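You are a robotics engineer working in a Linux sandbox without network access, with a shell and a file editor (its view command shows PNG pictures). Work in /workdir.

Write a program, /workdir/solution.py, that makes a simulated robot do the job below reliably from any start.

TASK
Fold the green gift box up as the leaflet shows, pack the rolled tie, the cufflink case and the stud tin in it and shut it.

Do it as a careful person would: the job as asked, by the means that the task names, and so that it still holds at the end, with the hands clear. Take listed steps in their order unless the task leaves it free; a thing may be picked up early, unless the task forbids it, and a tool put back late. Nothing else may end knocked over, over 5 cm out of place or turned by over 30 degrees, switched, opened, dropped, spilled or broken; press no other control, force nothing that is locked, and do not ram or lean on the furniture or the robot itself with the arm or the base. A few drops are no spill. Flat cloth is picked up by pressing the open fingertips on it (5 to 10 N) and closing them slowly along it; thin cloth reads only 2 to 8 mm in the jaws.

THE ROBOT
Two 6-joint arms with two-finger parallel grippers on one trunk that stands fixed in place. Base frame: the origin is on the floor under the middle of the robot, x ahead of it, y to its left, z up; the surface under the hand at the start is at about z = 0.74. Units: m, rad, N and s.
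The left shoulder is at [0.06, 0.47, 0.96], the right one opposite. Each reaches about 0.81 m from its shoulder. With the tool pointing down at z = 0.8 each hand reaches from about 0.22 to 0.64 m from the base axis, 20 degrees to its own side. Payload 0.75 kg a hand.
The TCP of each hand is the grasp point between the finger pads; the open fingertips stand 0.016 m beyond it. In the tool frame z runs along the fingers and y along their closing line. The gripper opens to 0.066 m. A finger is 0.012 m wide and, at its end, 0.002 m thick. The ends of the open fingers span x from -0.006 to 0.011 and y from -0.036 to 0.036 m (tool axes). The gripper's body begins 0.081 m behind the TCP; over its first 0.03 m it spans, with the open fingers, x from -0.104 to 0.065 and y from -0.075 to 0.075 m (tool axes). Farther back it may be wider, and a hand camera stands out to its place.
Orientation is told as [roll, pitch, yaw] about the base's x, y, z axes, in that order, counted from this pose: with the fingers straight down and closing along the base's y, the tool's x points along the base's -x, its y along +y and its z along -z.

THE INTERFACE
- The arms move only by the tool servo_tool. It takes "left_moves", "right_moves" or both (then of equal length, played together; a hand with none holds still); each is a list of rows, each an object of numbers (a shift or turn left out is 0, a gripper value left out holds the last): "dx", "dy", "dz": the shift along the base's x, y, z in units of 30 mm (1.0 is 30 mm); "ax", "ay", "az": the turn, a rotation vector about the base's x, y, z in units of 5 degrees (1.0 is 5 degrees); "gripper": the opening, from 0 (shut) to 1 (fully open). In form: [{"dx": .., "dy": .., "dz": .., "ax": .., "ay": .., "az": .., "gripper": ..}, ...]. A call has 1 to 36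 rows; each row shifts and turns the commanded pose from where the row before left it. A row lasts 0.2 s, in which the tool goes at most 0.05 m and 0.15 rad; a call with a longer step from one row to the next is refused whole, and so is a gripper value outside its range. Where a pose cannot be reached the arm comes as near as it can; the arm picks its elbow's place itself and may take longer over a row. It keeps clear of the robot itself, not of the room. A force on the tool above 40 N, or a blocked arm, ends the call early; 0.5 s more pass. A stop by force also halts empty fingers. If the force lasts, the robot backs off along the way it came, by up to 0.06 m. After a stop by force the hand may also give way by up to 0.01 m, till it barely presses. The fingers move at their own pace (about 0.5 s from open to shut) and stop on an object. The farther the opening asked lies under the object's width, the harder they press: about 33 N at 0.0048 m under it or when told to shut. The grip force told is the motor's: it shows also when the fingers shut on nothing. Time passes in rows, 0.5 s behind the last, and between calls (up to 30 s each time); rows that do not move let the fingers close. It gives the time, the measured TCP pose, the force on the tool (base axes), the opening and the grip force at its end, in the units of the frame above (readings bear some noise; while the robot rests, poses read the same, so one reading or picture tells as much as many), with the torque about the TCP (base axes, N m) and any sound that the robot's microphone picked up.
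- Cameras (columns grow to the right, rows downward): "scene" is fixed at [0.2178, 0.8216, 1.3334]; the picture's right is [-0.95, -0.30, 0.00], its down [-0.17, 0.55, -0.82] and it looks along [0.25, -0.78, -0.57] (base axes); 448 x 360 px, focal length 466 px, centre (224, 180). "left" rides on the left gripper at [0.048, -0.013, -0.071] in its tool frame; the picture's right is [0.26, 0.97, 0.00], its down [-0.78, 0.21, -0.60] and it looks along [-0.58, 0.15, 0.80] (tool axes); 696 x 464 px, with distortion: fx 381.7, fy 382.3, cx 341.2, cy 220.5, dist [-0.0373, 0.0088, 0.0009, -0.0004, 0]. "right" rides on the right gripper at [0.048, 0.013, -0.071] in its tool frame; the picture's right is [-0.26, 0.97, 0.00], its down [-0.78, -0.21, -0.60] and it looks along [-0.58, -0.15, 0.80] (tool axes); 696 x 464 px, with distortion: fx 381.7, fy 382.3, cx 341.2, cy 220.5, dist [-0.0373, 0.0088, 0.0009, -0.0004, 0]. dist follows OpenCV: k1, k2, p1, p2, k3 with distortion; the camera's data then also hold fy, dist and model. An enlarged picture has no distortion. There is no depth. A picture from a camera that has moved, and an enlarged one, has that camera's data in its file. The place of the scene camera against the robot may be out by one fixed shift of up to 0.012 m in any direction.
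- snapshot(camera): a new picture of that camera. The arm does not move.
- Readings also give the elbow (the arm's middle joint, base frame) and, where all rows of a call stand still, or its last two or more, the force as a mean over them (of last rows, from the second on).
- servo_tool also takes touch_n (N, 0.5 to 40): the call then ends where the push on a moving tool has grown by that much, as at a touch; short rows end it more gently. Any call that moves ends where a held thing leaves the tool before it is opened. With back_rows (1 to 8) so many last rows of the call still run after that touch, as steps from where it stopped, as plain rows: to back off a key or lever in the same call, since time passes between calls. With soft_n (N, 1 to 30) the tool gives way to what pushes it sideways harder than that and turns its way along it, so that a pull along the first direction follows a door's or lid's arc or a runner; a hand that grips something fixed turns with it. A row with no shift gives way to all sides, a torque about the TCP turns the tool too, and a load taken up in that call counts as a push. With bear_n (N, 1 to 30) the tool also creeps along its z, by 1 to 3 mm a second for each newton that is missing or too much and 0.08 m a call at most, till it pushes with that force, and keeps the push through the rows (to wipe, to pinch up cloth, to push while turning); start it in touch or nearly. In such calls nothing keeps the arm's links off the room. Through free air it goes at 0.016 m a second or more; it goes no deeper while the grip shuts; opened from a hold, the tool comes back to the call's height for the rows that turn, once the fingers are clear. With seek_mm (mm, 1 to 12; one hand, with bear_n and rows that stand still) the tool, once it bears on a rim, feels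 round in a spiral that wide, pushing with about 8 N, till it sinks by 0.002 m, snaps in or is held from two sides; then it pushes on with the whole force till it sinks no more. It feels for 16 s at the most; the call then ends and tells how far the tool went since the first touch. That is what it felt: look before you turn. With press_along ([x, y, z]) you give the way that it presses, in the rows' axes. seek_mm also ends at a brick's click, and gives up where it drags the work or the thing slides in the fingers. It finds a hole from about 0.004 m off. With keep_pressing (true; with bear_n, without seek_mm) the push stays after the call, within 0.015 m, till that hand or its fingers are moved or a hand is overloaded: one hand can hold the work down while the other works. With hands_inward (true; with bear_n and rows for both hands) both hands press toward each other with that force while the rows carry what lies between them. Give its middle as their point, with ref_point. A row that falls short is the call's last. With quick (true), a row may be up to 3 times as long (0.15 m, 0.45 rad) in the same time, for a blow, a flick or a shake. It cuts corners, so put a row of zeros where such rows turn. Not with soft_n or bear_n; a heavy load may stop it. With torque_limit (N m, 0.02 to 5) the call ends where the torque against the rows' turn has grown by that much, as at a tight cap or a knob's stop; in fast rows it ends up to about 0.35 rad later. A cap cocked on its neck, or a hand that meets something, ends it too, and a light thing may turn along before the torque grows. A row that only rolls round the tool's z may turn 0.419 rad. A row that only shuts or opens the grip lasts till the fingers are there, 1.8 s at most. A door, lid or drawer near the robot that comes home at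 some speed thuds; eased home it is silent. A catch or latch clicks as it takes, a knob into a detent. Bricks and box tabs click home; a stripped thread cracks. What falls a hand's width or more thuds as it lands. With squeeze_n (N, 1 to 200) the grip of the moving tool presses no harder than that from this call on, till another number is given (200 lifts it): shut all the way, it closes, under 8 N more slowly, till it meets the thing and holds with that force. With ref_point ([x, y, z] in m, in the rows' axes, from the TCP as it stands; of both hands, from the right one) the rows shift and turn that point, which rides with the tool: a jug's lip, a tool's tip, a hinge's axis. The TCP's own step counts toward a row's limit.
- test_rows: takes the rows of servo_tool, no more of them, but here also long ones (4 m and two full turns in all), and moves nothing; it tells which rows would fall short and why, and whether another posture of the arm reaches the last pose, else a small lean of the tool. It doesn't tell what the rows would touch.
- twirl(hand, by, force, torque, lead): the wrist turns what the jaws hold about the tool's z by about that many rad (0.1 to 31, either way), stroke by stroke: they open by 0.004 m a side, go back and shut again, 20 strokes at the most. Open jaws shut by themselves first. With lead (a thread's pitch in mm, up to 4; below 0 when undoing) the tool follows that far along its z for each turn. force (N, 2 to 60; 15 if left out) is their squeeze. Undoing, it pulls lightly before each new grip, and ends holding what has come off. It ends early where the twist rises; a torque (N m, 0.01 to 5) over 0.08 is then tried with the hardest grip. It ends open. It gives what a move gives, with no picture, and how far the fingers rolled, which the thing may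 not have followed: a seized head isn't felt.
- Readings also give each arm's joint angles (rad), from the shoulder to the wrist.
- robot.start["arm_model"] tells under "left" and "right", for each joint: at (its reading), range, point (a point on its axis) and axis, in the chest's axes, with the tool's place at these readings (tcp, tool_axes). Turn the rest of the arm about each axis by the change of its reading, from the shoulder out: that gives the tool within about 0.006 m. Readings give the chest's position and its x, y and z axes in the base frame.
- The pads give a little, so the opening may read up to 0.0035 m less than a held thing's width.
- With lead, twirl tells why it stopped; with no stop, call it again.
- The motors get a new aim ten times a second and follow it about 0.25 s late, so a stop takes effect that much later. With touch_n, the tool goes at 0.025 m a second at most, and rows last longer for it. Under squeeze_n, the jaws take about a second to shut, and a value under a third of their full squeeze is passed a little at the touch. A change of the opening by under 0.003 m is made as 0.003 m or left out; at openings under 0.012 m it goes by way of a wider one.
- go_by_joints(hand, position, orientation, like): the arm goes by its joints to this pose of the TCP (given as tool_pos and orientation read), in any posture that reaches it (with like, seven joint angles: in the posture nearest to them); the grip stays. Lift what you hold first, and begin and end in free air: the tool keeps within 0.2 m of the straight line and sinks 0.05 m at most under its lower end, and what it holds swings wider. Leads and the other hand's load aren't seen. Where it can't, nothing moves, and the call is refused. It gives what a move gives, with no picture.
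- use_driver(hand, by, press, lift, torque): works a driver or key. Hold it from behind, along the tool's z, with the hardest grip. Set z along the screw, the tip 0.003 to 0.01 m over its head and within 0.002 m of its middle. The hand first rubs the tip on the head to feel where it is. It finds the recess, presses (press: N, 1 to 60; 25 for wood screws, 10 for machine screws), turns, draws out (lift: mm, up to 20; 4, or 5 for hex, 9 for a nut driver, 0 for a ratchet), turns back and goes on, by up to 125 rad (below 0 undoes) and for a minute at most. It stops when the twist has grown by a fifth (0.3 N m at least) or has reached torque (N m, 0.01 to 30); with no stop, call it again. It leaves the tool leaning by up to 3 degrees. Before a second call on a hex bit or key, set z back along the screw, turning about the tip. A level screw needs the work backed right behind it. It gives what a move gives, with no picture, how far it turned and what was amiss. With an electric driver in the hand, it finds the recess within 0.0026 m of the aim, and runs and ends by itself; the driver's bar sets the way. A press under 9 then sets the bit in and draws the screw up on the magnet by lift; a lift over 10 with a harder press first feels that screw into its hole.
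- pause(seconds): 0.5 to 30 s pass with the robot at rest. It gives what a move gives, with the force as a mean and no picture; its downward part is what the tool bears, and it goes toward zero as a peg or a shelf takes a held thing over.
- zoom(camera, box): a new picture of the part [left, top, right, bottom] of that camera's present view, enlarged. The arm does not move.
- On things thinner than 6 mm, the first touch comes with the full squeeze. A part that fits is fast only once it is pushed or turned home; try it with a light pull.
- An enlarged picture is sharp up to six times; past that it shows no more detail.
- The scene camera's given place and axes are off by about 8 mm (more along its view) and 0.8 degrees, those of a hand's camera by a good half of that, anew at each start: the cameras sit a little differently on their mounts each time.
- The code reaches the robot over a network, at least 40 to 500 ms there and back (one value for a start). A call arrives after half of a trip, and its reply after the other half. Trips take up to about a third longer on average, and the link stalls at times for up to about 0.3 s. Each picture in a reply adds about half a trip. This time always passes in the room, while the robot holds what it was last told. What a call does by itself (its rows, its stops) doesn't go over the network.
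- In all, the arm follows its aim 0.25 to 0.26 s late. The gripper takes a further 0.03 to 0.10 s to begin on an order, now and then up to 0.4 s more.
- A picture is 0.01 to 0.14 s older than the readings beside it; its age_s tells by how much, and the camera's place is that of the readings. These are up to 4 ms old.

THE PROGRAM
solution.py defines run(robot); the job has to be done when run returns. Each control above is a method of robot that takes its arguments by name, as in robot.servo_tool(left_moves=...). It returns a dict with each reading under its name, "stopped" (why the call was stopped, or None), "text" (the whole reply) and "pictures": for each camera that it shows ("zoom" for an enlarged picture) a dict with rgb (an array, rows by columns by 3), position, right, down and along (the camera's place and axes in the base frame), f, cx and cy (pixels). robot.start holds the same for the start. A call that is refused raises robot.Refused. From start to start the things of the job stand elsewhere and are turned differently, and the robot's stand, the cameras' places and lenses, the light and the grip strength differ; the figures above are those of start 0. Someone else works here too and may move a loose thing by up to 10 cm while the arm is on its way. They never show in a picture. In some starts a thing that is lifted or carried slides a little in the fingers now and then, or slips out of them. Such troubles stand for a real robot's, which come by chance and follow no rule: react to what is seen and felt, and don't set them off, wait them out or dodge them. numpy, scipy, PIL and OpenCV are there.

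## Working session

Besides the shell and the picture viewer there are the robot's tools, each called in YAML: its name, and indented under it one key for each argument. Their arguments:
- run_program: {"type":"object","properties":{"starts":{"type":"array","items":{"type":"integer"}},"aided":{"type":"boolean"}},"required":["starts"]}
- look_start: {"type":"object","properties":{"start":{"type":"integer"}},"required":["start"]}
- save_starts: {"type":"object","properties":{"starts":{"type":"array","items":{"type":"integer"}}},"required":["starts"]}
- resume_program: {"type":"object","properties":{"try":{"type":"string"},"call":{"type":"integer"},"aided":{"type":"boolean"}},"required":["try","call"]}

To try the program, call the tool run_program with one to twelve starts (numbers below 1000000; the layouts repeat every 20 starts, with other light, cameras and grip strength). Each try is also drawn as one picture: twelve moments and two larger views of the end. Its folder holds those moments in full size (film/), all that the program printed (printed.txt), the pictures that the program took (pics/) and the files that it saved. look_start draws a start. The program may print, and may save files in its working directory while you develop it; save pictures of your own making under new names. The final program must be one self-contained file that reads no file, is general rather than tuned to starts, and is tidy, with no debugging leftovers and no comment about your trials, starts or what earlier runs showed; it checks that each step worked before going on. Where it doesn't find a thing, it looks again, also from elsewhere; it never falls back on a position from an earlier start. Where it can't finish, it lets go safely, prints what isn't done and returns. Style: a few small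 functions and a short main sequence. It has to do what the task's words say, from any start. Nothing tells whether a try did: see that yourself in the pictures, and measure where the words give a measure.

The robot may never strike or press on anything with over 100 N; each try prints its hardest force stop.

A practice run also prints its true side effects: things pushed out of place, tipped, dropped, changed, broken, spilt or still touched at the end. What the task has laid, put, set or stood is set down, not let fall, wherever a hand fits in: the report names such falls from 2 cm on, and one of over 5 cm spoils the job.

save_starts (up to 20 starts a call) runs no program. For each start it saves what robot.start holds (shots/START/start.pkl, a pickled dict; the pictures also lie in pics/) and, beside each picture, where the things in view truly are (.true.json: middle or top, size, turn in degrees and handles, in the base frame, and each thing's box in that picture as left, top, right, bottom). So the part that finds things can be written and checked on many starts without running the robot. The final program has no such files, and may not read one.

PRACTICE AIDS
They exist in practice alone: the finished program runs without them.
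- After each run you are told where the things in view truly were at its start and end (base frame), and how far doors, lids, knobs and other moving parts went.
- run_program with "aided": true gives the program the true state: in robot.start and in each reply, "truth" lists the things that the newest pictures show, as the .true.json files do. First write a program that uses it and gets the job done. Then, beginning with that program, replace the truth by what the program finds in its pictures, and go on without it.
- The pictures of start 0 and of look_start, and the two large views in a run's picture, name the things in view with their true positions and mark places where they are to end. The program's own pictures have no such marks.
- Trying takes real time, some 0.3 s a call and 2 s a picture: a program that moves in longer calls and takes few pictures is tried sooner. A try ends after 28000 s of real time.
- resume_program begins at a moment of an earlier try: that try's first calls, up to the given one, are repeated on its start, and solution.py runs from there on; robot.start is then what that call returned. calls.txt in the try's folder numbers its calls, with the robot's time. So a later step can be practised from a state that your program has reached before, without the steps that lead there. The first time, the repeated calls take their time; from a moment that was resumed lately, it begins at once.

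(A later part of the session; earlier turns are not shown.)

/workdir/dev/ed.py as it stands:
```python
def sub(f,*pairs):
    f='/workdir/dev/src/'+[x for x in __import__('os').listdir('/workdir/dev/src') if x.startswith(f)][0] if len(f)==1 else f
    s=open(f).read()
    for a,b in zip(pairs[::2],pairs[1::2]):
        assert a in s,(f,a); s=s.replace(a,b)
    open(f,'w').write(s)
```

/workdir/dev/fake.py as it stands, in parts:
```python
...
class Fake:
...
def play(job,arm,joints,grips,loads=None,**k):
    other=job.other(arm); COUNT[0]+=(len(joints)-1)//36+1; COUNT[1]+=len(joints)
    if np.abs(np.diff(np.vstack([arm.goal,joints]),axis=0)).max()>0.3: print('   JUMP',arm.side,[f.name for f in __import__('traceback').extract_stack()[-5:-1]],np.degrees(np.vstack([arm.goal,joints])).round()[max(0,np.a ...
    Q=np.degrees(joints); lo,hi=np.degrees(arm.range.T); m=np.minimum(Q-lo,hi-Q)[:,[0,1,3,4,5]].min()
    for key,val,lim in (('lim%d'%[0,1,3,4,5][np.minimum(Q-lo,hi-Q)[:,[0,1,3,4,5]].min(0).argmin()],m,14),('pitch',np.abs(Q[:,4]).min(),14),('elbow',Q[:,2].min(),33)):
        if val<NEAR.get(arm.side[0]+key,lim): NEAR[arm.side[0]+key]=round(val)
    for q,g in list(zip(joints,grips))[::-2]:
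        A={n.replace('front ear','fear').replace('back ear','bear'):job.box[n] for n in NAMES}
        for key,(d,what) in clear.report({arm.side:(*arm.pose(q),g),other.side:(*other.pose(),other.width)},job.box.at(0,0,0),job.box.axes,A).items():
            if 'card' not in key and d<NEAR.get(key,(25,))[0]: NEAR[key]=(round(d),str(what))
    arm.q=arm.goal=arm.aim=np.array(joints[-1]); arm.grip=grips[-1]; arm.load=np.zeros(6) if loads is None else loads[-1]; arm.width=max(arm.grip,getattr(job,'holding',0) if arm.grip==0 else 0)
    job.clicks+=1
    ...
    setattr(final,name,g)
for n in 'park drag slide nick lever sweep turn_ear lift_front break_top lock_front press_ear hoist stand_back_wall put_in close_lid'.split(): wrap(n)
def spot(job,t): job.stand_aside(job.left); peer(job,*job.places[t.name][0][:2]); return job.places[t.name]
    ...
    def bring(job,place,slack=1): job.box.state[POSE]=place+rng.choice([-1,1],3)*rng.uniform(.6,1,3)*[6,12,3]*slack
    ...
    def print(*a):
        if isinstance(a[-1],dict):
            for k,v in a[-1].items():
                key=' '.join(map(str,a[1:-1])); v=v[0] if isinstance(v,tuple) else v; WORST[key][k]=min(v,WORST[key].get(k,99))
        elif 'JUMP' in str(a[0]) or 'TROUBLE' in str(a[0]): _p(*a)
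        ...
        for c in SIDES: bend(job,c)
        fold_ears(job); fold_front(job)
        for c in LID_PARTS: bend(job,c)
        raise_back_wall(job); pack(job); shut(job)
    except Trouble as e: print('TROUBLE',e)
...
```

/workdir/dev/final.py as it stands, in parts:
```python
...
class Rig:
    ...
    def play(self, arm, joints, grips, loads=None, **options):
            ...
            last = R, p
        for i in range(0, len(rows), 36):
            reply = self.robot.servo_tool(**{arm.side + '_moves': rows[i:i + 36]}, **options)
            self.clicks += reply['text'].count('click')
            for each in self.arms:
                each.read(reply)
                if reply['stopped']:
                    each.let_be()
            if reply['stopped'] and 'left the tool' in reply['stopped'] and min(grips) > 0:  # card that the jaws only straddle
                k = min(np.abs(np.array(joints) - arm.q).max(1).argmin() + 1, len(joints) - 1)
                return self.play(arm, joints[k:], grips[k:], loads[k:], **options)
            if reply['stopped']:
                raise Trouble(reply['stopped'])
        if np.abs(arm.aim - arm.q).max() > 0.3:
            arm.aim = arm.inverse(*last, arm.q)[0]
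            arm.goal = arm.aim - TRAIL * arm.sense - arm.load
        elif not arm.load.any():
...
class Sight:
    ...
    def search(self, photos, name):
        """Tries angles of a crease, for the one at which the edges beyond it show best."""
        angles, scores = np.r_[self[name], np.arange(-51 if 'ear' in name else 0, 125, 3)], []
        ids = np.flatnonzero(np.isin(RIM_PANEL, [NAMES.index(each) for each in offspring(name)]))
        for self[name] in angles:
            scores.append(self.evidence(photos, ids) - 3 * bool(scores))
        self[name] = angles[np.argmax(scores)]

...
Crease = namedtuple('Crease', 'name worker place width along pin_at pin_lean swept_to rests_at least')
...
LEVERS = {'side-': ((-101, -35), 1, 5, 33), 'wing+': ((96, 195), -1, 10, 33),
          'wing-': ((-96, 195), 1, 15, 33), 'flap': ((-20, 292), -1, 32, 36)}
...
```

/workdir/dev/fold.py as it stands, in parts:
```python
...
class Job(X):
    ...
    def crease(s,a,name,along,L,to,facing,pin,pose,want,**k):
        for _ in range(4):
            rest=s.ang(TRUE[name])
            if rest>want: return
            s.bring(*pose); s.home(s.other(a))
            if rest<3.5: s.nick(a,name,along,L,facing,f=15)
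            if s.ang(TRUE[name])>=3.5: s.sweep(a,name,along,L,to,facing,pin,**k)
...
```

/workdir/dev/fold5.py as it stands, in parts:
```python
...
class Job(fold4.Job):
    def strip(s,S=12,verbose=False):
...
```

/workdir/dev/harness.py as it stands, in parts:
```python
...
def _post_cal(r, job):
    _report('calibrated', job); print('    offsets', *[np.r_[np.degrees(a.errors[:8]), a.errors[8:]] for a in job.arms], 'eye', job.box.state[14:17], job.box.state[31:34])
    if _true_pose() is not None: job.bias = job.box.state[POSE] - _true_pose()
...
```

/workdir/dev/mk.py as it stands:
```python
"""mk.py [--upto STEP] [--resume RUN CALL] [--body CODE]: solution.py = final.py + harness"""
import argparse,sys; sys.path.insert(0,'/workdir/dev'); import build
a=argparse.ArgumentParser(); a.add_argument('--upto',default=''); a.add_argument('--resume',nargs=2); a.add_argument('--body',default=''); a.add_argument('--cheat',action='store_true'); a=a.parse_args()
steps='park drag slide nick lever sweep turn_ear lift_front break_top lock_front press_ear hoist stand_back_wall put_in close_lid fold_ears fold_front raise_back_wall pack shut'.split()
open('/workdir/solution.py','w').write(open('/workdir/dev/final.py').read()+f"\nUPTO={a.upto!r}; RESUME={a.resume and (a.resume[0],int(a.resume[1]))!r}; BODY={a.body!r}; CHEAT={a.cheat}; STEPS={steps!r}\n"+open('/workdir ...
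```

```bash
cd /workdir/dev; python3 - <<'E'
from ed import sub
sub('h', "(355, -80, 0)", "(364, -80, 4)", "Crease('wing-', 'left', (376, -80, 0)", "Crease('wing-', 'left', (378, -80, -3)", "Crease('flap', 'left', (376, -80, 0)", "Crease('flap', 'left', (378, -80, -3)",
"        flat = job.box[crease.name] < 3\n        bring(job, crease.place, slack=1.2 if flat else 2)\n        (sweep if not flat else lever if crease.name in LEVERS else nick)(job, crease)",
"        bring(job, crease.place, slack=1.4)\n        start = lever if crease.name in LEVERS else nick\n        (start if job.box[crease.name] < 3 else sweep)(job, crease)")
E
cat > brief.py <<'E'
"""brief.py NNN [starts]: one compact line of steps per start, anomalies in full"""
import sys,glob,re
KEY={'nick':'s+','lift_front':'F T I','break_top':'F T I s- s+','lock_front':'F T I','hoist':'B L','stand_back_wall':'B L','close_lid':'B L fl'}
short=lambda n:n.replace('front ear','fe').replace('back ear','be').replace('side','s').replace('wing','w').replace('flap','fl')
for d in sorted(glob.glob(f'/workdir/runs/{sys.argv[1]}_*')):
    if sys.argv[2:] and d.split('start')[-1] not in sys.argv[2:]: continue
    out=[]; key=''; bias=None; sub=False
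    for l in open(d+'/out.txt'):
        l=re.sub(r'\s+',' ',l).strip().replace('[ ','[')
        m=re.match(r'(\w+) (.*)t=\d+$',l)
        if m and not l.startswith('END'):
            if m[1] in('drag','slide'): out.append(m[1][0]); sub=True
            elif m[1] in('park','put_in'): out.append(m[1][:3]+':'+m[2].split()[-1])
            elif m[1] not in('fold_ears','fold_front','raise_back_wall','pack','shut'): key=KEY.get(m[1],short(m[2].strip())); out.append(m[1].split('_')[0])
        elif l.startswith(('look','calibrated')):
            e=re.search(r'err \[(.*?)\]',l); call=re.search(r'\[(\d+)\]',l)[1]; parts=l.split('|')
            if e:
                e=[float(x) for x in e[1].split()]; bias=bias or e; T=dict(re.findall(r'(\S+)=(-?\d+)',parts[1])); E=dict(re.findall(r'(\S+)~(-?\d+)',parts[2]))
                if max(abs(a-b) for a,b in zip(e,bias))>3: out.append(f'POSE{[round(a-b) for a,b in zip(e,bias)]}@{call}')
            else: T=dict(re.findall(r'(\S+)=(-?\d+)',l)); E={}
            if l.startswith('look') and float(l.split()[1])<0.78: out.append('share'+l.split()[1])
            if not sub and key: out[-1]+='('+' '.join(f'{k}={T.get(k,0)}' for k in key.split())+f')@{call}'
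            bad={k:v for k,v in E.items() if abs(int(v)-int(T.get(k,0)))>7 and not(key=='F T I' and int(T.get('F',0))>85) and not(int(T.get('L',0))>80 and k not in 'BL')}
            if bad: out.append('SEEN{'+' '.join(f'{k}~{v}/{T.get(k,0)}' for k,v in bad.items())+'}')
            sub=False
        elif l.startswith('.. call'):
            if 'left the tool' in l or 'click' not in l: out.append('<'+re.sub(r'stopped in row|\(\w+ hand\):|the force on the tool passed its limit|\(the rea.*|; the comm.*','',l[8:]).replace('  ',' ')+'>')
            else: out.append('click'*l.count('click'))
        elif l.startswith('END'): out.append('\n  '+re.sub(r' from \S+','',l[:l.find('[')])+(l[l.find('[(')+1:] if '-i' in sys.argv else ''))
        elif not l.startswith(('offsets','spot')): out.append('\n  '+l[:130]+'\n ')
    print('##',d.split('_')[-1],' '.join(out))
E
python3 brief.py 071 3 6; cd ..; python3 dev/fake.py 3 2>&1 | cut -c1-150; python3 dev/mk.py
```

```text
## start3 par:tie par:tin par:case d <99 left 5  at 47 N > 
  bring the box into place: stopped in row 5 (left hand): the force on the tool passed its limit at 47 N (the readings are from afte
  d <109 left 5  at 40 N > 
  bring the box into place: stopped in row 5 (left hand): the force on the tool passed its limit at 40 N (the readings are from afte
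  d <119 left 5  at 48 N > 
  bring the box into place: stopped in row 5 (left hand): the force on the tool passed its limit at 48 N (the readings are from afte
  d nick(s+=0)@157 d nick(s+=5)@188 sweep(s+=79)@220 d lever 
  bend the side- panel: a pose is out of reach
 (s-=0)@251 lever 
  bend the side- panel: a pose is out of reach
 (s-=9)@269 sweep(s-=77)@301 SEEN{be-~-30/-8} 
  CHEAT back ear-
  turn d(be-=79)@332 turn(fe-=82)@351 turn d(be+=75)@381 turn(fe+=82)@399 lift(F=42 T=1 I=1)@425 break <434 right 5 the held thing left the tool> 
  bend the wall top: stopped in row 5 (right hand): the held thing left the tool; the commanded pose is now the measured one
  
  !! box moved 55 to [0.345, -0.017, 0.741] call 438 hand 0.34 away
 (F=41 T=30 I=1 s-=74 s+=76)@442 lock(F=48 T=34 I=71)@504 SEEN{fe+~52/83 T~66/34 I~37/71} 
  CHEAT front ear+
  
  CHEAT top
  
  CHEAT inner
  lock <520 right 3  at 47 N > 
  lock the inner wall: stopped in row 3 (right hand): the force on the tool passed its limit at 47 N (the readings are from after th
 (F=49 T=34 I=71)@528 SEEN{T~18/34 I~86/71} 
  CHEAT top
  
  CHEAT inner
  lock <544 right 3  at 42 N > 
  lock the inner wall: stopped in row 3 (right hand): the force on the tool passed its limit at 42 N (the readings are from after th
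 (F=52 T=34 I=71)@552 SEEN{fe+~56/83} 
  CHEAT front ear+
  
  The job is not finished: could not lock the inner wall
  
  END t=1165 calls 552 wall 992 cpu 100 
## start6 par:case par:tin par:tie d nick(s+=5)@127 sweep(s+=79)@159 d lever(s-=11)@192 sweep(s-=79)@224 turn(be-=82)@243 turn(fe-=83)@262 turn d(be+=76)@292 turn(fe+=80)@310 lift(F=39 T=13 I=1)@336 break(F=22 T=37 I=1 s-=75 s+=75)@355 lock clickclick(F=90 T=80 I=99)@402 
  CHEAT front ear-
  
  CHEAT front ear+
  
  CHEAT top
  
  CHEAT inner
  s lever(w+=9)@435 sweep(w+=95)@467 s lever(w-=12)@500 sweep(w-=90)@532 lever(fl=12)@551 SEEN{fl~1/12} 
  CHEAT flap
  sweep(fl=53)@577 press s(be+=96)@610 press(be-=81)@630 press(be-=96)@651 hoist(B=13 L=-1)@672 stand(B=28 L=0)@695 put:tie put:case put:tin 
  !! stud tin moved 47 to [0.401, -0.259, 0.752] call 736 hand 0.06 away
  
  !! stud tin moved 17 to [0.384, -0.261, 0.751] call 737 hand 0.06 away
  
  pack the stud tin: the jaws missed the stud tin
 (B=28 L=0)@744 put:tin close(B=88 L=94 fl=86)@800 
  CHEAT flap
  
  END t=1759 calls 800 wall 1490 cpu 102 
start 3
  cal {'llim4': 1}
  park rolled tie {'r-leaf': (-87, 'finger'), 'rlim1': 10}
  parked [array([ 550., -290.]), array([ 370., -290.]), array([ 460., -290.])]
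  nick side+ {'llim5': 13}
  sweep side+ {'hands': (24, 'cam/d405')}
  lever side- {'r-plate': (21, 'rail')}
  sweep side- {'r-plate': (6, 'rail'), 'hands': (24, 'd405/cam')}
  lever wing+ {'r-plate': (20, 'rail')}
  sweep wing+ {'hands': (15, 'cam/d405')}
  lever wing- {'r-leaf': (10, 'rail')}
  sweep wing- {'rlim1': 13, 'hands': (9, 'rail/d405')}
  sweep flap {'hands': (14, 'rail/d405')}
  put_in cufflink case {'rlim1': 13}
[615, 5436]
```

```bash
cd /workdir/dev; python3 - <<'E'
from ed import sub
sub('h', "slack=1.4", "slack=1.25", "(388, 50, 6)", "(389, 50, 6)")
E
cd ..; python3 dev/mk.py
```

```text
(no output)
```

run_program:
  starts: [20,21,22,23,31,32]
  aided: true

```text
start 20: the program ran to its end; ended at 1930 s after 901 calls; force stops 2, the hardest at 40 N; side effects: none; picture: runs/072_start20/film.png
truly, at the start (base frame, m): green gift box middle [0.409, 0.108, 0.741], turned 32.0 degrees; rolled tie middle [0.506, -0.207, 0.757], turned 26.0 degrees; green gift box inside top [0.408, 0.109, 0.743], turned 32.0 degrees; cufflink case middle [0.592, -0.12, 0.753], turned 106.0 degrees; stud tin middle [0.28, -0.07, 0.751], turned -163.0 degrees; green gift box back wall middle [0.352, 0.197, 0.741], turned to -0.0 degrees (shut 90.0, open 0.0); green gift box right back ear middle [0.45, 0.258, 0.741], turned to 0.0 degrees (shut 90.0, open 0.0); green gift box lid middle [0.298, 0.282, 0.741], turned to -0.0 degrees (shut 90.0, open 0.0); green gift box left back ear middle [0.255, 0.135, 0.741], turned to 0.0 degrees (shut 90.0, open 0.0); green gift box right side middle [0.506, 0.169, 0.741], turned to 0.0 degrees (shut 90.0, open 0.0); green gift box right lid wing middle [0.386, 0.341, 0.741], turned to 0.0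 degrees (shut 90.0, open 0.0); green gift box left side middle [0.311, 0.046, 0.741], turned to 0.0 degrees (shut 90.0, open 0.0); green gift box left lid wing middle [0.208, 0.228, 0.741], turned to 0.0 degrees (shut 90.0, open 0.0); green gift box front wall middle [0.465, 0.018, 0.741], turned to -0.0 degrees (shut 90.0, open 0.0); green gift box lid flap middle [0.247, 0.363, 0.741], turned to 0.0 degrees (shut 90.0, open 0.0); green gift box right front ear middle [0.564, 0.078, 0.741], turned to -0.0 degrees (shut 90.0, open 0.0)
truly, at the end (base frame, m): green gift box middle [0.34, -0.021, 0.741], turned 1.0 degrees; green gift box inside top [0.34, -0.019, 0.743], turned 1.0 degrees; green gift box wall top middle [0.342, -0.099, 0.79], turned to 86.7 degrees (shut 90.0, open 0.0); green gift box front wall middle [0.342, -0.103, 0.766], turned to 89.4 degrees (shut 90.0, open 0.0); green gift box inner wall middle [0.342, -0.095, 0.766], turned to 92.5 degrees (shut 90.0, open 0.0); green gift box lid flap middle [0.342, -0.091, 0.763], turned to 84.8 degrees (shut 90.0, open 0.0); green gift box lid middle [0.34, -0.014, 0.786], turned to 94.9 degrees (shut 90.0, open 0.0); green gift box left lid wing middle [0.254, -0.018, 0.768], turned to 90.6 degrees (shut 90.0, open 0.0); green gift box left side middle [0.249, -0.023, 0.766], turned to 91.2 degrees (shut 90.0, open 0.0); green gift box back wall middle [0.339, 0.062, 0.766], turned to 87.5 degrees (shut 90.0, open 0.0); green gift box right lid wing middle [0.427, -0.014, 0.768], turned to 90.6 degrees (shut 90.0, open 0.0); green gift box right side middle [0.432, -0.019, 0.766], turned to 90.4 degrees (shut 90.0, open 0.0)
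truly, parts that move: green gift box back wall turns from 90 (shut) to 0 (open) degrees: -0 at the start, -2.5 to 90.7 on the way, 87.5 at the end; green gift box right back ear turns from 90 (shut) to 0 (open) degrees: 0 at the start, -29.4 to 172 on the way, 89.4 at the end; green gift box lid turns from 90 (shut) to 0 (open) degrees: -0 at the start, -1.1 to 94.9 on the way, 94.9 at the end; green gift box left back ear turns from 90 (shut) to 0 (open) degrees: 0 at the start, -69.7 to 172 on the way, 94.4 at the end; green gift box right side turns from 90 (shut) to 0 (open) degrees: 0 at the start, 0 to 147.8 on the way, 90.4 at the end; green gift box right lid wing turns from 90 (shut) to 0 (open) degrees: 0 at the start, 0 to 172 on the way, 90.6 at the end; green gift box left side turns from 90 (shut) to 0 (open) degrees: 0 at the start, 0 to 159.5 on the way, 91.2 at the end; green gift box left lid wing turns from 90 (shut) to 0 (open) degrees: 0 at the start, 0 to 172 on the way, 90.6 at the end

start 21: the program ran to its end; ended at 1765 s after 832 calls; force stops 2, the hardest at 40 N; side effects: none; picture: runs/072_start21/film.png
truly, at the start (base frame, m): green gift box middle [0.323, 0.145, 0.741], turned -2.0 degrees; rolled tie middle [0.449, -0.098, 0.757], turned 111.0 degrees; green gift box inside top [0.323, 0.147, 0.743], turned -2.0 degrees; cufflink case middle [0.366, -0.155, 0.753], turned -95.0 degrees; stud tin middle [0.349, -0.07, 0.751], turned 45.0 degrees; green gift box inner wall middle [0.318, -0.015, 0.741], turned to 0.0 degrees (shut 90.0, open 0.0); green gift box wall top middle [0.319, 0.012, 0.741], turned to -0.0 degrees (shut 90.0, open 0.0); green gift box back wall middle [0.326, 0.251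, 0.741], turned to -0.0 degrees (shut 90.0, open 0.0); green gift box left side middle [0.207, 0.148, 0.741], turned to -0.0 degrees (shut 90.0, open 0.0); green gift box right side middle [0.439, 0.141, 0.741], turned to 0.0 degrees (shut 90.0, open 0.0); green gift box front wall middle [0.32, 0.039, 0.741], turned to -0.0 degrees (shut 90.0, open 0.0); green gift box left back ear middle [0.211, 0.254, 0.741], turned to 0.0 degrees (shut 90.0, open 0.0); green gift box right back ear middle [0.442, 0.247, 0.741], turned to 0.0 degrees (shut 90.0, open 0.0); green gift box right front ear middle [0.435, 0.034, 0.741], turned to -0.0 degrees (shut 90.0, open 0.0); green gift box left front ear middle [0.204, 0.041, 0.741], turned to -0.0 degrees (shut 90.0, open 0.0); green gift box lid middle [0.329, 0.351, 0.741], turned to 0.0 degrees (shut 90.0, open 0.0)
truly, at the end (base frame, m): green gift box middle [0.347, -0.06, 0.741], turned -2.0 degrees; green gift box inside top [0.347, -0.058, 0.743], turned -2.0 degrees; green gift box wall top middle [0.344, -0.138, 0.789], turned to 91.7 degrees (shut 90.0, open 0.0); green gift box front wall middle [0.344, -0.141, 0.766], turned to 89.4 degrees (shut 90.0, open 0.0); green gift box inner wall middle [0.344, -0.134, 0.766], turned to 87.4 degrees (shut 90.0, open 0.0); green gift box lid middle [0.347, -0.052, 0.786], turned to 94.9 degrees (shut 90.0, open 0.0); green gift box lid flap middle [0.344, -0.13, 0.763], turned to 84.7 degrees (shut 90.0, open 0.0); green gift box left lid wing middle [0.26, -0.052, 0.768], turned to 89.4 degrees (shut 90.0, open 0.0); green gift box left side middle [0.256, -0.056, 0.766], turned to 91.5 degrees (shut 90.0, open 0.0); green gift box right lid wing middle [0.434,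 -0.058, 0.768], turned to 90.5 degrees (shut 90.0, open 0.0); green gift box right side middle [0.438, -0.063, 0.766], turned to 90.9 degrees (shut 90.0, open 0.0); green gift box back wall middle [0.35, 0.023, 0.766], turned to 87.5 degrees (shut 90.0, open 0.0); box leaflet middle [0.705, 0.281, 0.873], turned -83.0 degrees
truly, parts that move: green gift box inner wall turns from 90 (shut) to 0 (open) degrees: 0 at the start, 0 to 109 on the way, 87.4 at the end; green gift box wall top turns from 90 (shut) to 0 (open) degrees: -0 at the start, -0.3 to 97.6 on the way, 91.7 at the end; green gift box back wall turns from 90 (shut) to 0 (open) degrees: -0 at the start, -2.7 to 90.7 on the way, 87.5 at the end; green gift box left side turns from 90 (shut) to 0 (open) degrees: -0 at the start, -0 to 152.6 on the way, 91.5 at the end; green gift box right side turns from 90 (shut) to 0 (open) degrees: 0 at the start, 0 to 149.2 on the way, 90.9 at the end; green gift box front wall turns from 90 (shut) to 0 (open) degrees: -0 at the start, -1.1 to 90 on the way, 89.4 at the end; green gift box left back ear turns from 90 (shut) to 0 (open) degrees: 0 at the start, -51.7 to 172 on the way, 89.5 at the end; green gift box right back ear turns from 90 (shut) to 0 (open) degrees: 0 at the start, -35 to 172 on the way, 89.5 at the end

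start 22: the program ran to its end; ended at 1935 s after 857 calls; force stops 1, the hardest at 48 N; side effects: none; picture: runs/072_start22/film.png
truly, at the start (base frame, m): green gift box middle [0.441, 0.256, 0.741], turned -19.0 degrees; rolled tie middle [0.414, -0.131, 0.757], turned 100.0 degrees; green gift box inside top [0.442, 0.258, 0.743], turned -19.0 degrees; cufflink case middle [0.419, -0.04, 0.753], turned 25.0 degrees; stud tin middle [0.318, 0.026, 0.751], turned 120.0 degrees; green gift box inner wall middle [0.388, 0.105, 0.741], turned to 0.0 degrees (shut 90.0, open 0.0); green gift box wall top middle [0.397, 0.13, 0.741], turned to -0.0 degrees (shut 90.0, open 0.0); green gift box front wall middle [0.406, 0.156, 0.741], turned to -0.0 degrees (shut 90.0, open 0.0); green gift box left front ear middle [0.297, 0.193, 0.741], turned to -0.0 degrees (shut 90.0, open 0.0); green gift box left side middle [0.332, 0.294, 0.741], turned to 0.0 degrees (shut 90.0, open 0.0); green gift box right front ear middle [0.515, 0.116, 0.741], turned to -0.0 degrees (shut 90.0, open 0.0); green gift box left back ear middle [0.367, 0.394, 0.741], turned to 0.0 degrees (shut 90.0, open 0.0); green gift box back wall middle [0.476, 0.356, 0.741], turned to -0.0 degrees (shut 90.0, open 0.0); green gift box right side middle [0.55, 0.218, 0.741], turned to 0.0 degrees (shut 90.0, open 0.0); green gift box right back ear middle [0.585, 0.317, 0.741], turned to 0.0 degrees (shut 90.0, open 0.0); green gift box left lid wing middle [0.411, 0.489, 0.741], turned to 0.0 degrees (shut 90.0, open 0.0)
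truly, at the end (base frame, m): green gift box middle [0.34, -0.028, 0.741], turned -2.0 degrees; green gift box wall top middle [0.337, -0.106, 0.789], turned to 93.7 degrees (shut 90.0, open 0.0); green gift box lid flap middle [0.337, -0.098, 0.77], turned to 87.0 degrees (shut 90.0, open 0.0); green gift box lid middle [0.34, -0.021, 0.79], turned to 92.6 degrees (shut 90.0, open 0.0); green gift box front wall middle [0.337, -0.11, 0.766], turned to 89.4 degrees (shut 90.0, open 0.0); green gift box inner wall middle [0.337, -0.102, 0.765], turned to 85.4 degrees (shut 90.0, open 0.0); green gift box left lid wing middle [0.253, -0.021, 0.771], turned to 92.0 degrees (shut 90.0, open 0.0); green gift box left side middle [0.249, -0.024, 0.766], turned to 91.2 degrees (shut 90.0, open 0.0); green gift box back wall middle [0.343, 0.055, 0.766], turned to 87.4 degrees (shut 90.0, open 0.0); green gift box right lid wing middle [0.426, -0.027, 0.771], turned to 90.5 degrees (shut 90.0, open 0.0); green gift box right side middle [0.431, -0.031, 0.766], turned to 89.8 degrees (shut 90.0, open 0.0); box leaflet middle [0.75, 0.294, 0.873], turned -94.0 degrees
truly, parts that move: green gift box inner wall turns from 90 (shut) to 0 (open) degrees: 0 at the start, 0 to 108.6 on the way, 85.4 at the end; green gift box wall top turns from 90 (shut) to 0 (open) degrees: -0 at the start, -0.3 to 96.5 on the way, 93.7 at the end; green gift box front wall turns from 90 (shut) to 0 (open) degrees: -0 at the start, -1.2 to 90.7 on the way, 89.4 at the end; green gift box left front ear turns from 90 (shut) to 0 (open) degrees: -0 at the start, -45.9 to 152.9 on the way, 89.6 at the end; green gift box left side turns from 90 (shut) to 0 (open) degrees: 0 at the start, 0 to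 152.4 on the way, 91.2 at the end; green gift box right front ear turns from 90 (shut) to 0 (open) degrees: -0 at the start, -39.7 to 153.2 on the way, 89.6 at the end; green gift box left back ear turns from 90 (shut) to 0 (open) degrees: 0 at the start, -45.8 to 172 on the way, 89.5 at the end; green gift box back wall turns from 90 (shut) to 0 (open) degrees: -0 at the start, -3.4 to 90.7 on the way, 87.4 at the end

start 23: the program ran to its end; ended at 1940 s after 838 calls; force stops 3, the hardest at 49 N; side effects: none; picture: runs/072_start23/film.png
truly, at the start (base frame, m): green gift box middle [0.305, 0.193, 0.741], turned 1.0 degrees; rolled tie middle [0.569, -0.054, 0.757], turned -89.0 degrees; green gift box inside top [0.305, 0.195, 0.743], turned 1.0 degrees; cufflink case middle [0.326, -0.167, 0.753], turned 67.0 degrees; stud tin middle [0.325, -0.07, 0.751], turned 80.0 degrees; green gift box inner wall middle [0.307, 0.033, 0.741], turned to 0.0 degrees (shut 90.0, open 0.0); green gift box wall top middle [0.307, 0.06, 0.741], turned to -0.0 degrees (shut 90.0, open 0.0); green gift box back wall middle [0.304, 0.299, 0.741], turned to -0.0 degrees (shut 90.0, open 0.0); green gift box right side middle [0.421, 0.195, 0.741], turned to 0.0 degrees (shut 90.0, open 0.0); green gift box right back ear middle [0.419, 0.3, 0.741], turned to 0.0 degrees (shut 90.0, open 0.0); green gift box front wall middle [0.306, 0.087, 0.741], turned to -0.0 degrees (shut 90.0, open 0.0); green gift box right front ear middle [0.422, 0.087, 0.741], turned to -0.0 degrees (shut 90.0, open 0.0); box leaflet middle [0.602, 0.266, 0.873], turned -87.0 degrees; green gift box left side middle [0.189, 0.192, 0.741], turned to 0.0 degrees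 (shut 90.0, open 0.0); green gift box left back ear middle [0.188, 0.297, 0.741], turned to 0.0 degrees (shut 90.0, open 0.0); green gift box lid middle [0.302, 0.399, 0.741], turned to 0.0 degrees (shut 90.0, open 0.0)
truly, at the end (base frame, m): green gift box middle [0.344, -0.041, 0.741], turned -2.0 degrees; green gift box inside top [0.344, -0.04, 0.743], turned -2.0 degrees; green gift box wall top middle [0.342, -0.12, 0.79], turned to 79.3 degrees (shut 90.0, open 0.0); green gift box inner wall middle [0.342, -0.116, 0.767], turned to 99.7 degrees (shut 90.0, open 0.0); green gift box front wall middle [0.342, -0.123, 0.766], turned to 89.5 degrees (shut 90.0, open 0.0); green gift box lid flap middle [0.342, -0.111, 0.763], turned to 84.8 degrees (shut 90.0, open 0.0); green gift box lid middle [0.344, -0.034, 0.786], turned to 94.9 degrees (shut 90.0, open 0.0); box leaflet middle [0.602, 0.266, 0.873], turned -87.0 degrees; green gift box left lid wing middle [0.257, -0.034, 0.768], turned to 90.2 degrees (shut 90.0, open 0.0); green gift box left side middle [0.253, -0.038, 0.766], turned to 91.5 degrees (shut 90.0, open 0.0); green gift box right lid wing middle [0.431, -0.039, 0.768], turned to 90.7 degrees (shut 90.0, open 0.0); green gift box right side middle [0.435, -0.044, 0.766], turned to 91.2 degrees (shut 90.0, open 0.0); green gift box back wall middle [0.347, 0.041, 0.766], turned to 87.5 degrees (shut 90.0, open 0.0)
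truly, parts that move: green gift box inner wall turns from 90 (shut) to 0 (open) degrees: 0 at the start, 0 to 107.9 on the way, 99.7 at the end; green gift box wall top turns from 90 (shut) to 0 (open) degrees: -0 at the start, -0.3 to 96.9 on the way, 79.3 at the end; green gift box back wall turns from 90 (shut) to 0 (open) degrees: -0 at the start, -2.5 to 90.7 on the way, 87.5 at the end; green gift box right side turns from 90 (shut) to 0 (open) degrees: 0 at the start, 0 to 146.3 on the way, 91.2 at the end; green gift box right back ear turns from 90 (shut) to 0 (open) degrees: 0 at the start, -26.4 to 172 on the way, 89.5 at the end; green gift box front wall turns from 90 (shut) to 0 (open) degrees: -0 at the start, -2 to 89.9 on the way, 89.5 at the end; green gift box right front ear turns from 90 (shut) to 0 (open) degrees: -0 at the start, -26.4 to 151.9 on the way, 89.6 at the end; green gift box left side turns from 90 (shut) to 0 (open) degrees: 0 at the start, 0 to 159.3 on the way, 91.5 at the end

start 31: the program ran to its end; ended at 2080 s after 907 calls; force stops 8, the hardest at 45 N; side effects: none; picture: runs/072_start31/film.png
truly, at the start (base frame, m): green gift box middle [0.262, 0.065, 0.741], turned -1.0 degrees; rolled tie middle [0.438, -0.127, 0.757], turned 5.0 degrees; green gift box inside top [0.262, 0.067, 0.743], turned -1.0 degrees; cufflink case middle [0.336, -0.206, 0.753], turned -22.0 degrees; stud tin middle [0.425, -0.255, 0.751], turned 128.0 degrees; green gift box right side middle [0.377, 0.063, 0.741], turned to 0.0 degrees (shut 90.0, open 0.0); green gift box right front ear middle [0.375, -0.044, 0.741], turned to -0.0 degrees (shut 90.0, open 0.0); green gift box right back ear middle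 [0.379, 0.168, 0.741], turned to 0.0 degrees (shut 90.0, open 0.0); green gift box front wall middle [0.26, -0.041, 0.741], turned to -0.0 degrees (shut 90.0, open 0.0); green gift box back wall middle [0.264, 0.171, 0.741], turned to -0.0 degrees (shut 90.0, open 0.0); green gift box wall top middle [0.259, -0.068, 0.741], turned to -0.0 degrees (shut 90.0, open 0.0); green gift box inner wall middle [0.259, -0.095, 0.741], turned to 0.0 degrees (shut 90.0, open 0.0); box leaflet middle [0.626, 0.1, 0.873], turned -102.0 degrees; green gift box right lid wing middle [0.371, 0.273, 0.741], turned to 0.0 degrees (shut 90.0, open 0.0); green gift box lid middle [0.265, 0.271, 0.741], turned to 0.0 degrees (shut 90.0, open 0.0); green gift box left lid wing middle [0.16, 0.276, 0.741], turned to 0.0 degrees (shut 90.0, open 0.0)
truly, at the end (base frame, m): green gift box middle [0.378, -0.076, 0.742], turned -3.0 degrees; rolled tie middle [0.549, -0.287, 0.757], turned -40.0 degrees; green gift box inside top [0.378, -0.075, 0.743], turned -3.0 degrees; cufflink case middle [0.371, -0.283, 0.753], turned 1.0 degrees; stud tin middle [0.463, -0.285, 0.751], turned 98.0 degrees; green gift box wall top middle [0.373, -0.155, 0.79], turned to 83.5 degrees (shut 90.0, open 0.0); green gift box right lid wing middle [0.475, 0.128, 0.76], turned to 95.6 degrees (shut 90.0, open 0.0); green gift box front wall middle [0.373, -0.158, 0.766], turned to 89.4 degrees (shut 90.0, open 0.0); green gift box inner wall middle [0.374, -0.151, 0.767], turned to 95.6 degrees (shut 90.0, open 0.0); box leaflet middle [0.628, 0.1, 0.873], turned -101.0 degrees; green gift box lid flap middle [0.396, 0.225, 0.742], turned to 0.1 degrees (shut 90.0, open 0.0); green gift box lid middle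 [0.39, 0.13, 0.741], turned to 0.0 degrees (shut 90.0, open 0.0); green gift box right front ear middle [0.436, -0.158, 0.766], turned to 89.6 degrees (shut 90.0, open 0.0); green gift box left side middle [0.287, -0.071, 0.766], turned to 91.5 degrees (shut 90.0, open 0.0); green gift box right back ear middle [0.449, 0.005, 0.766], turned to 74.2 degrees (shut 90.0, open 0.0); green gift box left lid wing middle [0.285, 0.139, 0.742], turned to 0.2 degrees (shut 90.0, open 0.0)
truly, parts that move: green gift box right side turns from 90 (shut) to 0 (open) degrees: 0 at the start, 0 to 151.1 on the way, 89.5 at the end; green gift box right front ear turns from 90 (shut) to 0 (open) degrees: -0 at the start, -41.9 to 147.1 on the way, 89.6 at the end; green gift box right back ear turns from 90 (shut) to 0 (open) degrees: 0 at the start, -41.8 to 147.6 on the way, 74.2 at the end; green gift box front wall turns from 90 (shut) to 0 (open) degrees: -0 at the start, -0.5 to 89.9 on the way, 89.4 at the end; green gift box back wall turns from 90 (shut) to 0 (open) degrees: -0 at the start, -2 to 10.1 on the way, -0 at the end; green gift box wall top turns from 90 (shut) to 0 (open) degrees: -0 at the start, -0.2 to 97.4 on the way, 83.5 at the end; green gift box inner wall turns from 90 (shut) to 0 (open) degrees: 0 at the start, 0 to 109 on the way, 95.6 at the end; green gift box right lid wing turns from 90 (shut) to 0 (open) degrees: 0 at the start, 0 to 172 on the way, 95.6 at the end

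start 32: the program ran to its end; ended at 2189 s after 939 calls; force stops 3, the hardest at 40 N; side effects: none; picture: runs/072_start32/film.png
truly, at the start (base frame, m): green gift box middle [0.432, 0.249, 0.741], turned -34.0 degrees; rolled tie middle [0.534, -0.144, 0.757], turned 32.0 degrees; green gift box inside top [0.433, 0.25, 0.743], turned -34.0 degrees; cufflink case middle [0.521, 0.031, 0.753], turned -154.0 degrees; stud tin middle [0.383, -0.005, 0.751], turned 47.0 degrees; green gift box left side middle [0.336, 0.314, 0.741], turned to 0.0 degrees (shut 90.0, open 0.0); green gift box left front ear middle [0.276, 0.225, 0.741], turned to -0.0 degrees (shut 90.0, open 0.0); green gift box front wall middle [0.373, 0.161, 0.741], turned to -0.0 degrees (shut 90.0, open 0.0); green gift box left back ear middle [0.396, 0.401, 0.741], turned to 0.0 degrees (shut 90.0, open 0.0); green gift box back wall middle [0.492, 0.336, 0.741], turned to -0.0 degrees (shut 90.0, open 0.0); green gift box wall top middle [0.358, 0.139, 0.741], turned to -0.0 degrees (shut 90.0, open 0.0); green gift box inner wall middle [0.343, 0.116, 0.741], turned to 0.0 degrees (shut 90.0, open 0.0); green gift box right side middle [0.528, 0.184, 0.741], turned to 0.0 degrees (shut 90.0, open 0.0); green gift box right front ear middle [0.468, 0.095, 0.741], turned to -0.0 degrees (shut 90.0, open 0.0); green gift box right back ear middle [0.587, 0.271, 0.741], turned to 0.0 degrees (shut 90.0, open 0.0); green gift box left lid wing middle [0.462, 0.481, 0.741], turned to 0.0 degrees (shut 90.0, open 0.0)
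truly, at the end (base frame, m): green gift box middle [0.335, -0.03, 0.741], turned 0.0 degrees; green gift box inside top [0.335, -0.028, 0.743], turned 0.0 degrees; green gift box wall top middle [0.335, -0.108, 0.79], turned to 82.8 degrees (shut 90.0, open 0.0); green gift box inner wall middle [0.335, -0.104, 0.767], turned to 96.3 degrees (shut 90.0, open 0.0); green gift box front wall middle [0.335, -0.111, 0.766], turned to 89.5 degrees (shut 90.0, open 0.0); green gift box lid middle [0.335, -0.023, 0.786], turned to 94.9 degrees (shut 90.0, open 0.0); green gift box lid flap middle [0.335, -0.1, 0.763], turned to 84.8 degrees (shut 90.0, open 0.0); green gift box left lid wing middle [0.248, -0.025, 0.768], turned to 90.5 degrees (shut 90.0, open 0.0); green gift box left side middle [0.244, -0.029, 0.766], turned to 91.5 degrees (shut 90.0, open 0.0); green gift box back wall middle [0.335, 0.053, 0.766], turned to 87.5 degrees (shut 90.0, open 0.0); green gift box right lid wing middle [0.422, -0.025, 0.768], turned to 90.7 degrees (shut 90.0, open 0.0); green gift box right side middle [0.426, -0.03, 0.766], turned to 91.5 degrees (shut 90.0, open 0.0)
truly, parts that move: green gift box left side turns from 90 (shut) to 0 (open) degrees: 0 at the start, 0 to 153.2 on the way, 91.5 at the end; green gift box left front ear turns from 90 (shut) to 0 (open) degrees: -0 at the start, -48.6 to 156.7 on the way, 89.6 at the end; green gift box front wall turns from 90 (shut) to 0 (open) degrees: -0 at the start, -1.1 to 90.5 on the way, 89.5 at the end; green gift box left back ear turns from 90 (shut) to 0 (open) degrees: 0 at the start, -48.6 to 172 on the way, 89.5 at the end; green gift box back wall turns from 90 (shut) to 0 (open) degrees: -0 at the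 start, -2.5 to 90.7 on the way, 87.5 at the end; green gift box wall top turns from 90 (shut) to 0 (open) degrees: -0 at the start, -0.3 to 94.2 on the way, 82.8 at the end; green gift box inner wall turns from 90 (shut) to 0 (open) degrees: 0 at the start, 0 to 109.5 on the way, 96.3 at the end; green gift box right side turns from 90 (shut) to 0 (open) degrees: 0 at the start, 0 to 150.9 on the way, 91.5 at the end
```

```bash
cd /workdir; python3 dev/brief.py 072
```

```text
## start20 par:case par:tie par:tin d d <112 left 3  at 40 N > 
  bring the box into place: stopped in row 3 (left hand): the force on the tool passed its limit at 40 N (the readings are from afte
  d d d d nick(s+=5)@192 d sweep(s+=79)@238 d lever(s-=14)@271 sweep(s-=83)@304 turn(be-=78)@324 turn(fe-=82)@344 turn d <349 right 5  at 40 N > 
  bring the box into place: stopped in row 5 (right hand): the force on the tool passed its limit at 40 N (the readings are from aft
  d d(be+=82)@403 turn(fe+=77)@422 lift(F=41 T=10 I=1)@449 SEEN{T~-1/10} break(F=23 T=40 I=1 s-=79 s+=74)@469 lock clickclick(F=89 T=91 I=88)@523 s lever(w+=9)@555 SEEN{T~80/90 I~99/90} sweep(w+=95)@588 SEEN{T~80/90 I~99/90} s SEEN{T~80/89 I~99/90} lever(w-=12)@620 SEEN{T~80/89 I~99/90 w-~24/12} sweep(w-=91)@652 SEEN{T~80/89 I~99/90} lever(fl=8)@672 SEEN{T~80/89 I~99/90 fl~0/8} sweep(fl=54)@699 SEEN{T~80/89 I~99/90} press(be-=95)@721 SEEN{T~80/89 I~99/91} press s SEEN{T~80/88 I~99/91}(be+=96)@755 SEEN{T~80/88} hoist(B=14 L=-1)@777 SEEN{T~80/88} stand(B=29 L=0)@801 SEEN{T~80/88} put:tie put:case put:tin close s 
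  !! rolled tie moved 25 to [0.301, -0.01, 0.761] call 856 hand 0.10 away
  
  !! cufflink case moved 30 to [0.381, -0.008, 0.757] call 856 hand 0.10 away
  
  !! stud tin moved 27 to [0.34, -0.056, 0.755] call 856 hand 0.05 away
 (B=88 L=95 fl=85)@901 
  END t=1930 calls 901 wall 1712 cpu 104 
## start21 par:tie par:tin par:case d nick(s+=3)@128 d sweep(s+=80)@174 d lever(s-=12)@207 sweep <229 right 3  at 40 N > 
  bend the side- panel: stopped in row 3 (right hand): the force on the tool passed its limit at 40 N (the readings are from after t
 (s-=88)@239 turn d(be-=81)@272 turn(fe-=81)@292 turn d(be+=77)@324 turn(fe+=75)@343 lift(F=41 T=6 I=1)@370 break <376 left 7  at 40 N > 
  bend the wall top: stopped in row 7 (left hand): the force on the tool passed its limit at 40 N (the readings are from after the s
 (F=40 T=6 I=1 s-=81 s+=74)@385 break <395 right 2 the held thing left the tool>(F=18 T=43 I=1 s-=81 s+=74)@405 lock clickclick(F=90 T=80 I=99)@453 s lever(w+=11)@485 s sweep(w+=95)@530 s lever(w-=12)@562 SEEN{w-~21/12} sweep(w-=90)@594 lever(fl=11)@614 sweep(fl=55)@641 press(be-=94)@663 press s(be+=96)@697 hoist(B=14 L=-1)@719 stand(B=28 L=0)@743 put:tie put:case put:tin close 
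  !! cufflink case moved 4 to [0.39, -0.035, 0.756] call 799 hand 0.12 away
  
  !! stud tin moved 4 to [0.343, -0.091, 0.754] call 799 hand 0.06 away
  
  !! rolled tie moved 4 to [0.303, -0.043, 0.76] call 813 hand 0.14 away
  
  !! cufflink case moved 4 to [0.388, -0.041, 0.756] call 813 hand 0.14 away
  
  !! stud tin moved 4 to [0.341, -0.097, 0.754] call 813 hand 0.09 away
 (B=88 L=95 fl=85)@832 
  END t=1765 calls 832 wall 1565 cpu 104 
## start22 par:case par:tin par:tie d d nick(s+=4)@142 d sweep(s+=82)@188 d d lever(s-=12)@234 sweep(s-=83)@267 turn(be-=78)@287 turn(fe-=78)@307 turn d(be+=80)@339 turn(fe+=81)@358 lift(F=42 T=1 I=1)@385 break(F=23 T=41 I=1 s-=77 s+=78)@405 lock clickclick(F=90 T=81 I=98)@459 s lever(w+=10)@491 sweep(w+=96)@524 s lever(w-=12)@556 sweep(w-=92)@589 lever(fl=10)@609 sweep(fl=53)@636 press(be-=94)@658 press s(be+=96)@692 hoist(B=13 L=-1)@714 stand(B=28 L=0)@738 put:tie 
  !! rolled tie moved 59 to [0.393, -0.251, 0.757] call 744 hand 0.08 away
  
  pack the rolled tie: the jaws missed the rolled tie
 (B=28 L=0)@754 put:tie put:case put:tin close s 
  !! rolled tie moved 15 to [0.298, -0.025, 0.76] call 812 hand 0.10 away
  
  !! cufflink case moved 17 to [0.381, -0.02, 0.756] call 812 hand 0.10 away
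  
  !! stud tin moved 32 to [0.34, -0.053, 0.766] call 812 hand 0.06 away
  <812 right 3  at 48 N > 
  bring the box into place: stopped in row 3 (right hand): the force on the tool passed its limit at 48 N (the readings are from aft
  SEEN{T~80/94 I~99/85} 
  !! rolled tie moved 4 to [0.296, -0.032, 0.76] call 838 hand 0.13 away
  
  !! cufflink case moved 5 to [0.379, -0.028, 0.756] call 838 hand 0.14 away
  
  !! stud tin moved 5 to [0.337, -0.061, 0.766] call 838 hand 0.10 away
 (B=87 L=93 fl=87)@857 
  END t=1934 calls 857 wall 1681 cpu 98 
## start23 par:tie par:tin par:case d <101 left 11  at 40 N > 
  bring the box into place: stopped in row 11 (left hand): the force on the tool passed its limit at 40 N (the readings are from aft
  share0.76 d nick(s+=3)@142 sweep(s+=79)@175 d lever(s-=12)@208 sweep(s-=84)@241 turn(be-=81)@261 turn(fe-=80)@281 turn d(be+=80)@313 turn(fe+=80)@332 lift(F=41 T=8 I=1)@359 break <365 left 7  at 49 N > 
  bend the wall top: stopped in row 7 (left hand): the force on the tool passed its limit at 49 N (the readings are from after the s
 (F=40 T=7 I=1 s-=79 s+=76)@374 break <384 right 7 the held thing left the tool>(F=22 T=41 I=2 s-=79 s+=76)@394 lock <400 left 6  at 46 N > 
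  lock the inner wall: stopped in row 6 (left hand): the force on the tool passed its limit at 46 N (the readings are from after the
 (F=21 T=41 I=2)@409 lock clickclick(F=90 T=80 I=99)@458 s lever(w+=9)@490 s sweep(w+=95)@536 s lever(w-=11)@568 SEEN{w-~26/11} sweep(w-=91)@599 lever(fl=10)@619 sweep(fl=53)@647 press(be-=95)@669 press s(be+=96)@703 hoist(B=14 L=-1)@725 stand(B=29 L=0)@749 put:tie put:case put:tin close(B=88 L=95 fl=85)@838 
  END t=1940 calls 838 wall 1703 cpu 116 
## start31 par:tie par:tin par:case d nick(s+=4)@128 d sweep(s+=83)@174 d <179 left 14  at 40 N > 
  bring the box into place: stopped in row 14 (left hand): the force on the tool passed its limit at 40 N (the readings are from aft
  d lever(s-=12)@221 d sweep <241 left 7  at 45 N > 
  bend the side- panel: stopped in row 7 (left hand): the force on the tool passed its limit at 45 N (the readings are from after th
 (s-=12)@251 sweep(s-=84)@284 turn(be-=79)@304 turn(fe-=81)@324 turn d <329 right 6  at 40 N > 
  bring the box into place: stopped in row 6 (right hand): the force on the tool passed its limit at 40 N (the readings are from aft
  d(be+=76)@370 turn(fe+=76)@389 lift <404 right 4  at 40 N > 
  raise the front wall: stopped in row 4 (right hand): the force on the tool passed its limit at 40 N (the readings are from after t
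 (F=0 T=0 I=0)@413 lift <421 left 7  at 43 N > 
  raise the front wall: stopped in row 7 (left hand): the force on the tool passed its limit at 43 N (the readings are from after th
 (F=0 T=0 I=0)@430 lift <445 right 4  at 40 N > 
  raise the front wall: stopped in row 4 (right hand): the force on the tool passed its limit at 40 N (the readings are from after t
 (F=0 T=0 I=0)@454 lift(F=42 T=1 I=1)@481 break(F=19 T=47 I=1 s-=79 s+=76)@501 lock clickclick(F=89 T=84 I=95)@555 s lever(w+=9)@587 sweep(w+=96)@620 s sweep <645 left 2  at 40 N > 
  bend the wing- panel: stopped in row 2 (right hand): the force on the tool passed its limit at 40 N (the readings are from after t
 (w-=0)@655 SEEN{w-~38/0} sweep(w-=0)@686 SEEN{w-~38/0} sweep <693 right 9  at 40 N > 
  bend the wing- panel: stopped in row 9 (right hand): the force on the tool passed its limit at 40 N (the readings are from after t
 (w-=0)@703 SEEN{w-~39/0} sweep(w-=0)@733 sweep(w-=0)@766 sweep(w-=0)@800 s sweep(w-=0)@845 SEEN{w-~36/0} sweep(w-=0)@875 SEEN{w-~35/0} sweep(w-=0)@905 SEEN{w-~36/0} 
  The job is not finished: could not bend the wing- panel
  
  END t=2079 calls 907 wall 1767 cpu 108 
## start32 par:case par:tie par:tin d d d d d d nick <179 left 4  at 40 N > 
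  bend the side+ panel: stopped in row 4 (left hand): the force on the tool passed its limit at 40 N (the readings are from after th
 (s+=0)@189 nick(s+=4)@208 sweep(s+=82)@241 d d lever(s-=13)@287 sweep(s-=83)@320 turn(be-=79)@340 turn(fe-=83)@360 turn d(be+=80)@392 turn(fe+=81)@411 lift <426 right 4  at 40 N > 
  raise the front wall: stopped in row 4 (right hand): the force on the tool passed its limit at 40 N (the readings are from after t
 (F=0 T=0 I=0)@435 lift <450 right 4  at 40 N > 
  raise the front wall: stopped in row 4 (right hand): the force on the tool passed its limit at 40 N (the readings are from after t
 (F=0 T=7 I=0)@459 lift(F=41 T=11 I=1)@486 break(F=26 T=43 I=1 s-=80 s+=78)@506 lock clickclick(F=89 T=87 I=92)@560 s lever(w+=10)@592 sweep(w+=96)@625 s lever(w-=11)@657 sweep(w-=91)@690 lever(fl=12)@710 SEEN{fl~1/12} sweep(fl=54)@737 press(be-=95)@759 press s(be+=97)@793 hoist(B=13 L=-1)@815 stand(B=28 L=0)@839 put:tie put:case put:tin close s 
  !! rolled tie moved 6 to [0.292, -0.033, 0.76] call 893 hand 0.10 away
  
  !! cufflink case moved 5 to [0.377, -0.03, 0.756] call 893 hand 0.11 away
  
  !! stud tin moved 6 to [0.327, -0.077, 0.754] call 893 hand 0.06 away
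  
  !! rolled tie moved 21 to [0.293, -0.012, 0.76] call 894 hand 0.10 away
  
  !! cufflink case moved 22 to [0.38, -0.008, 0.756] call 894 hand 0.11 away
  
  !! stud tin moved 22 to [0.328, -0.055, 0.754] call 894 hand 0.06 away
  
  !! cufflink case moved 5 to [0.378, -0.013, 0.756] call 920 hand 0.13 away
  
  !! stud tin moved 4 to [0.326, -0.06, 0.754] call 920 hand 0.10 away
 (B=88 L=95 fl=85)@939 
  END t=2188 calls 939 wall 1873 cpu 112 
```

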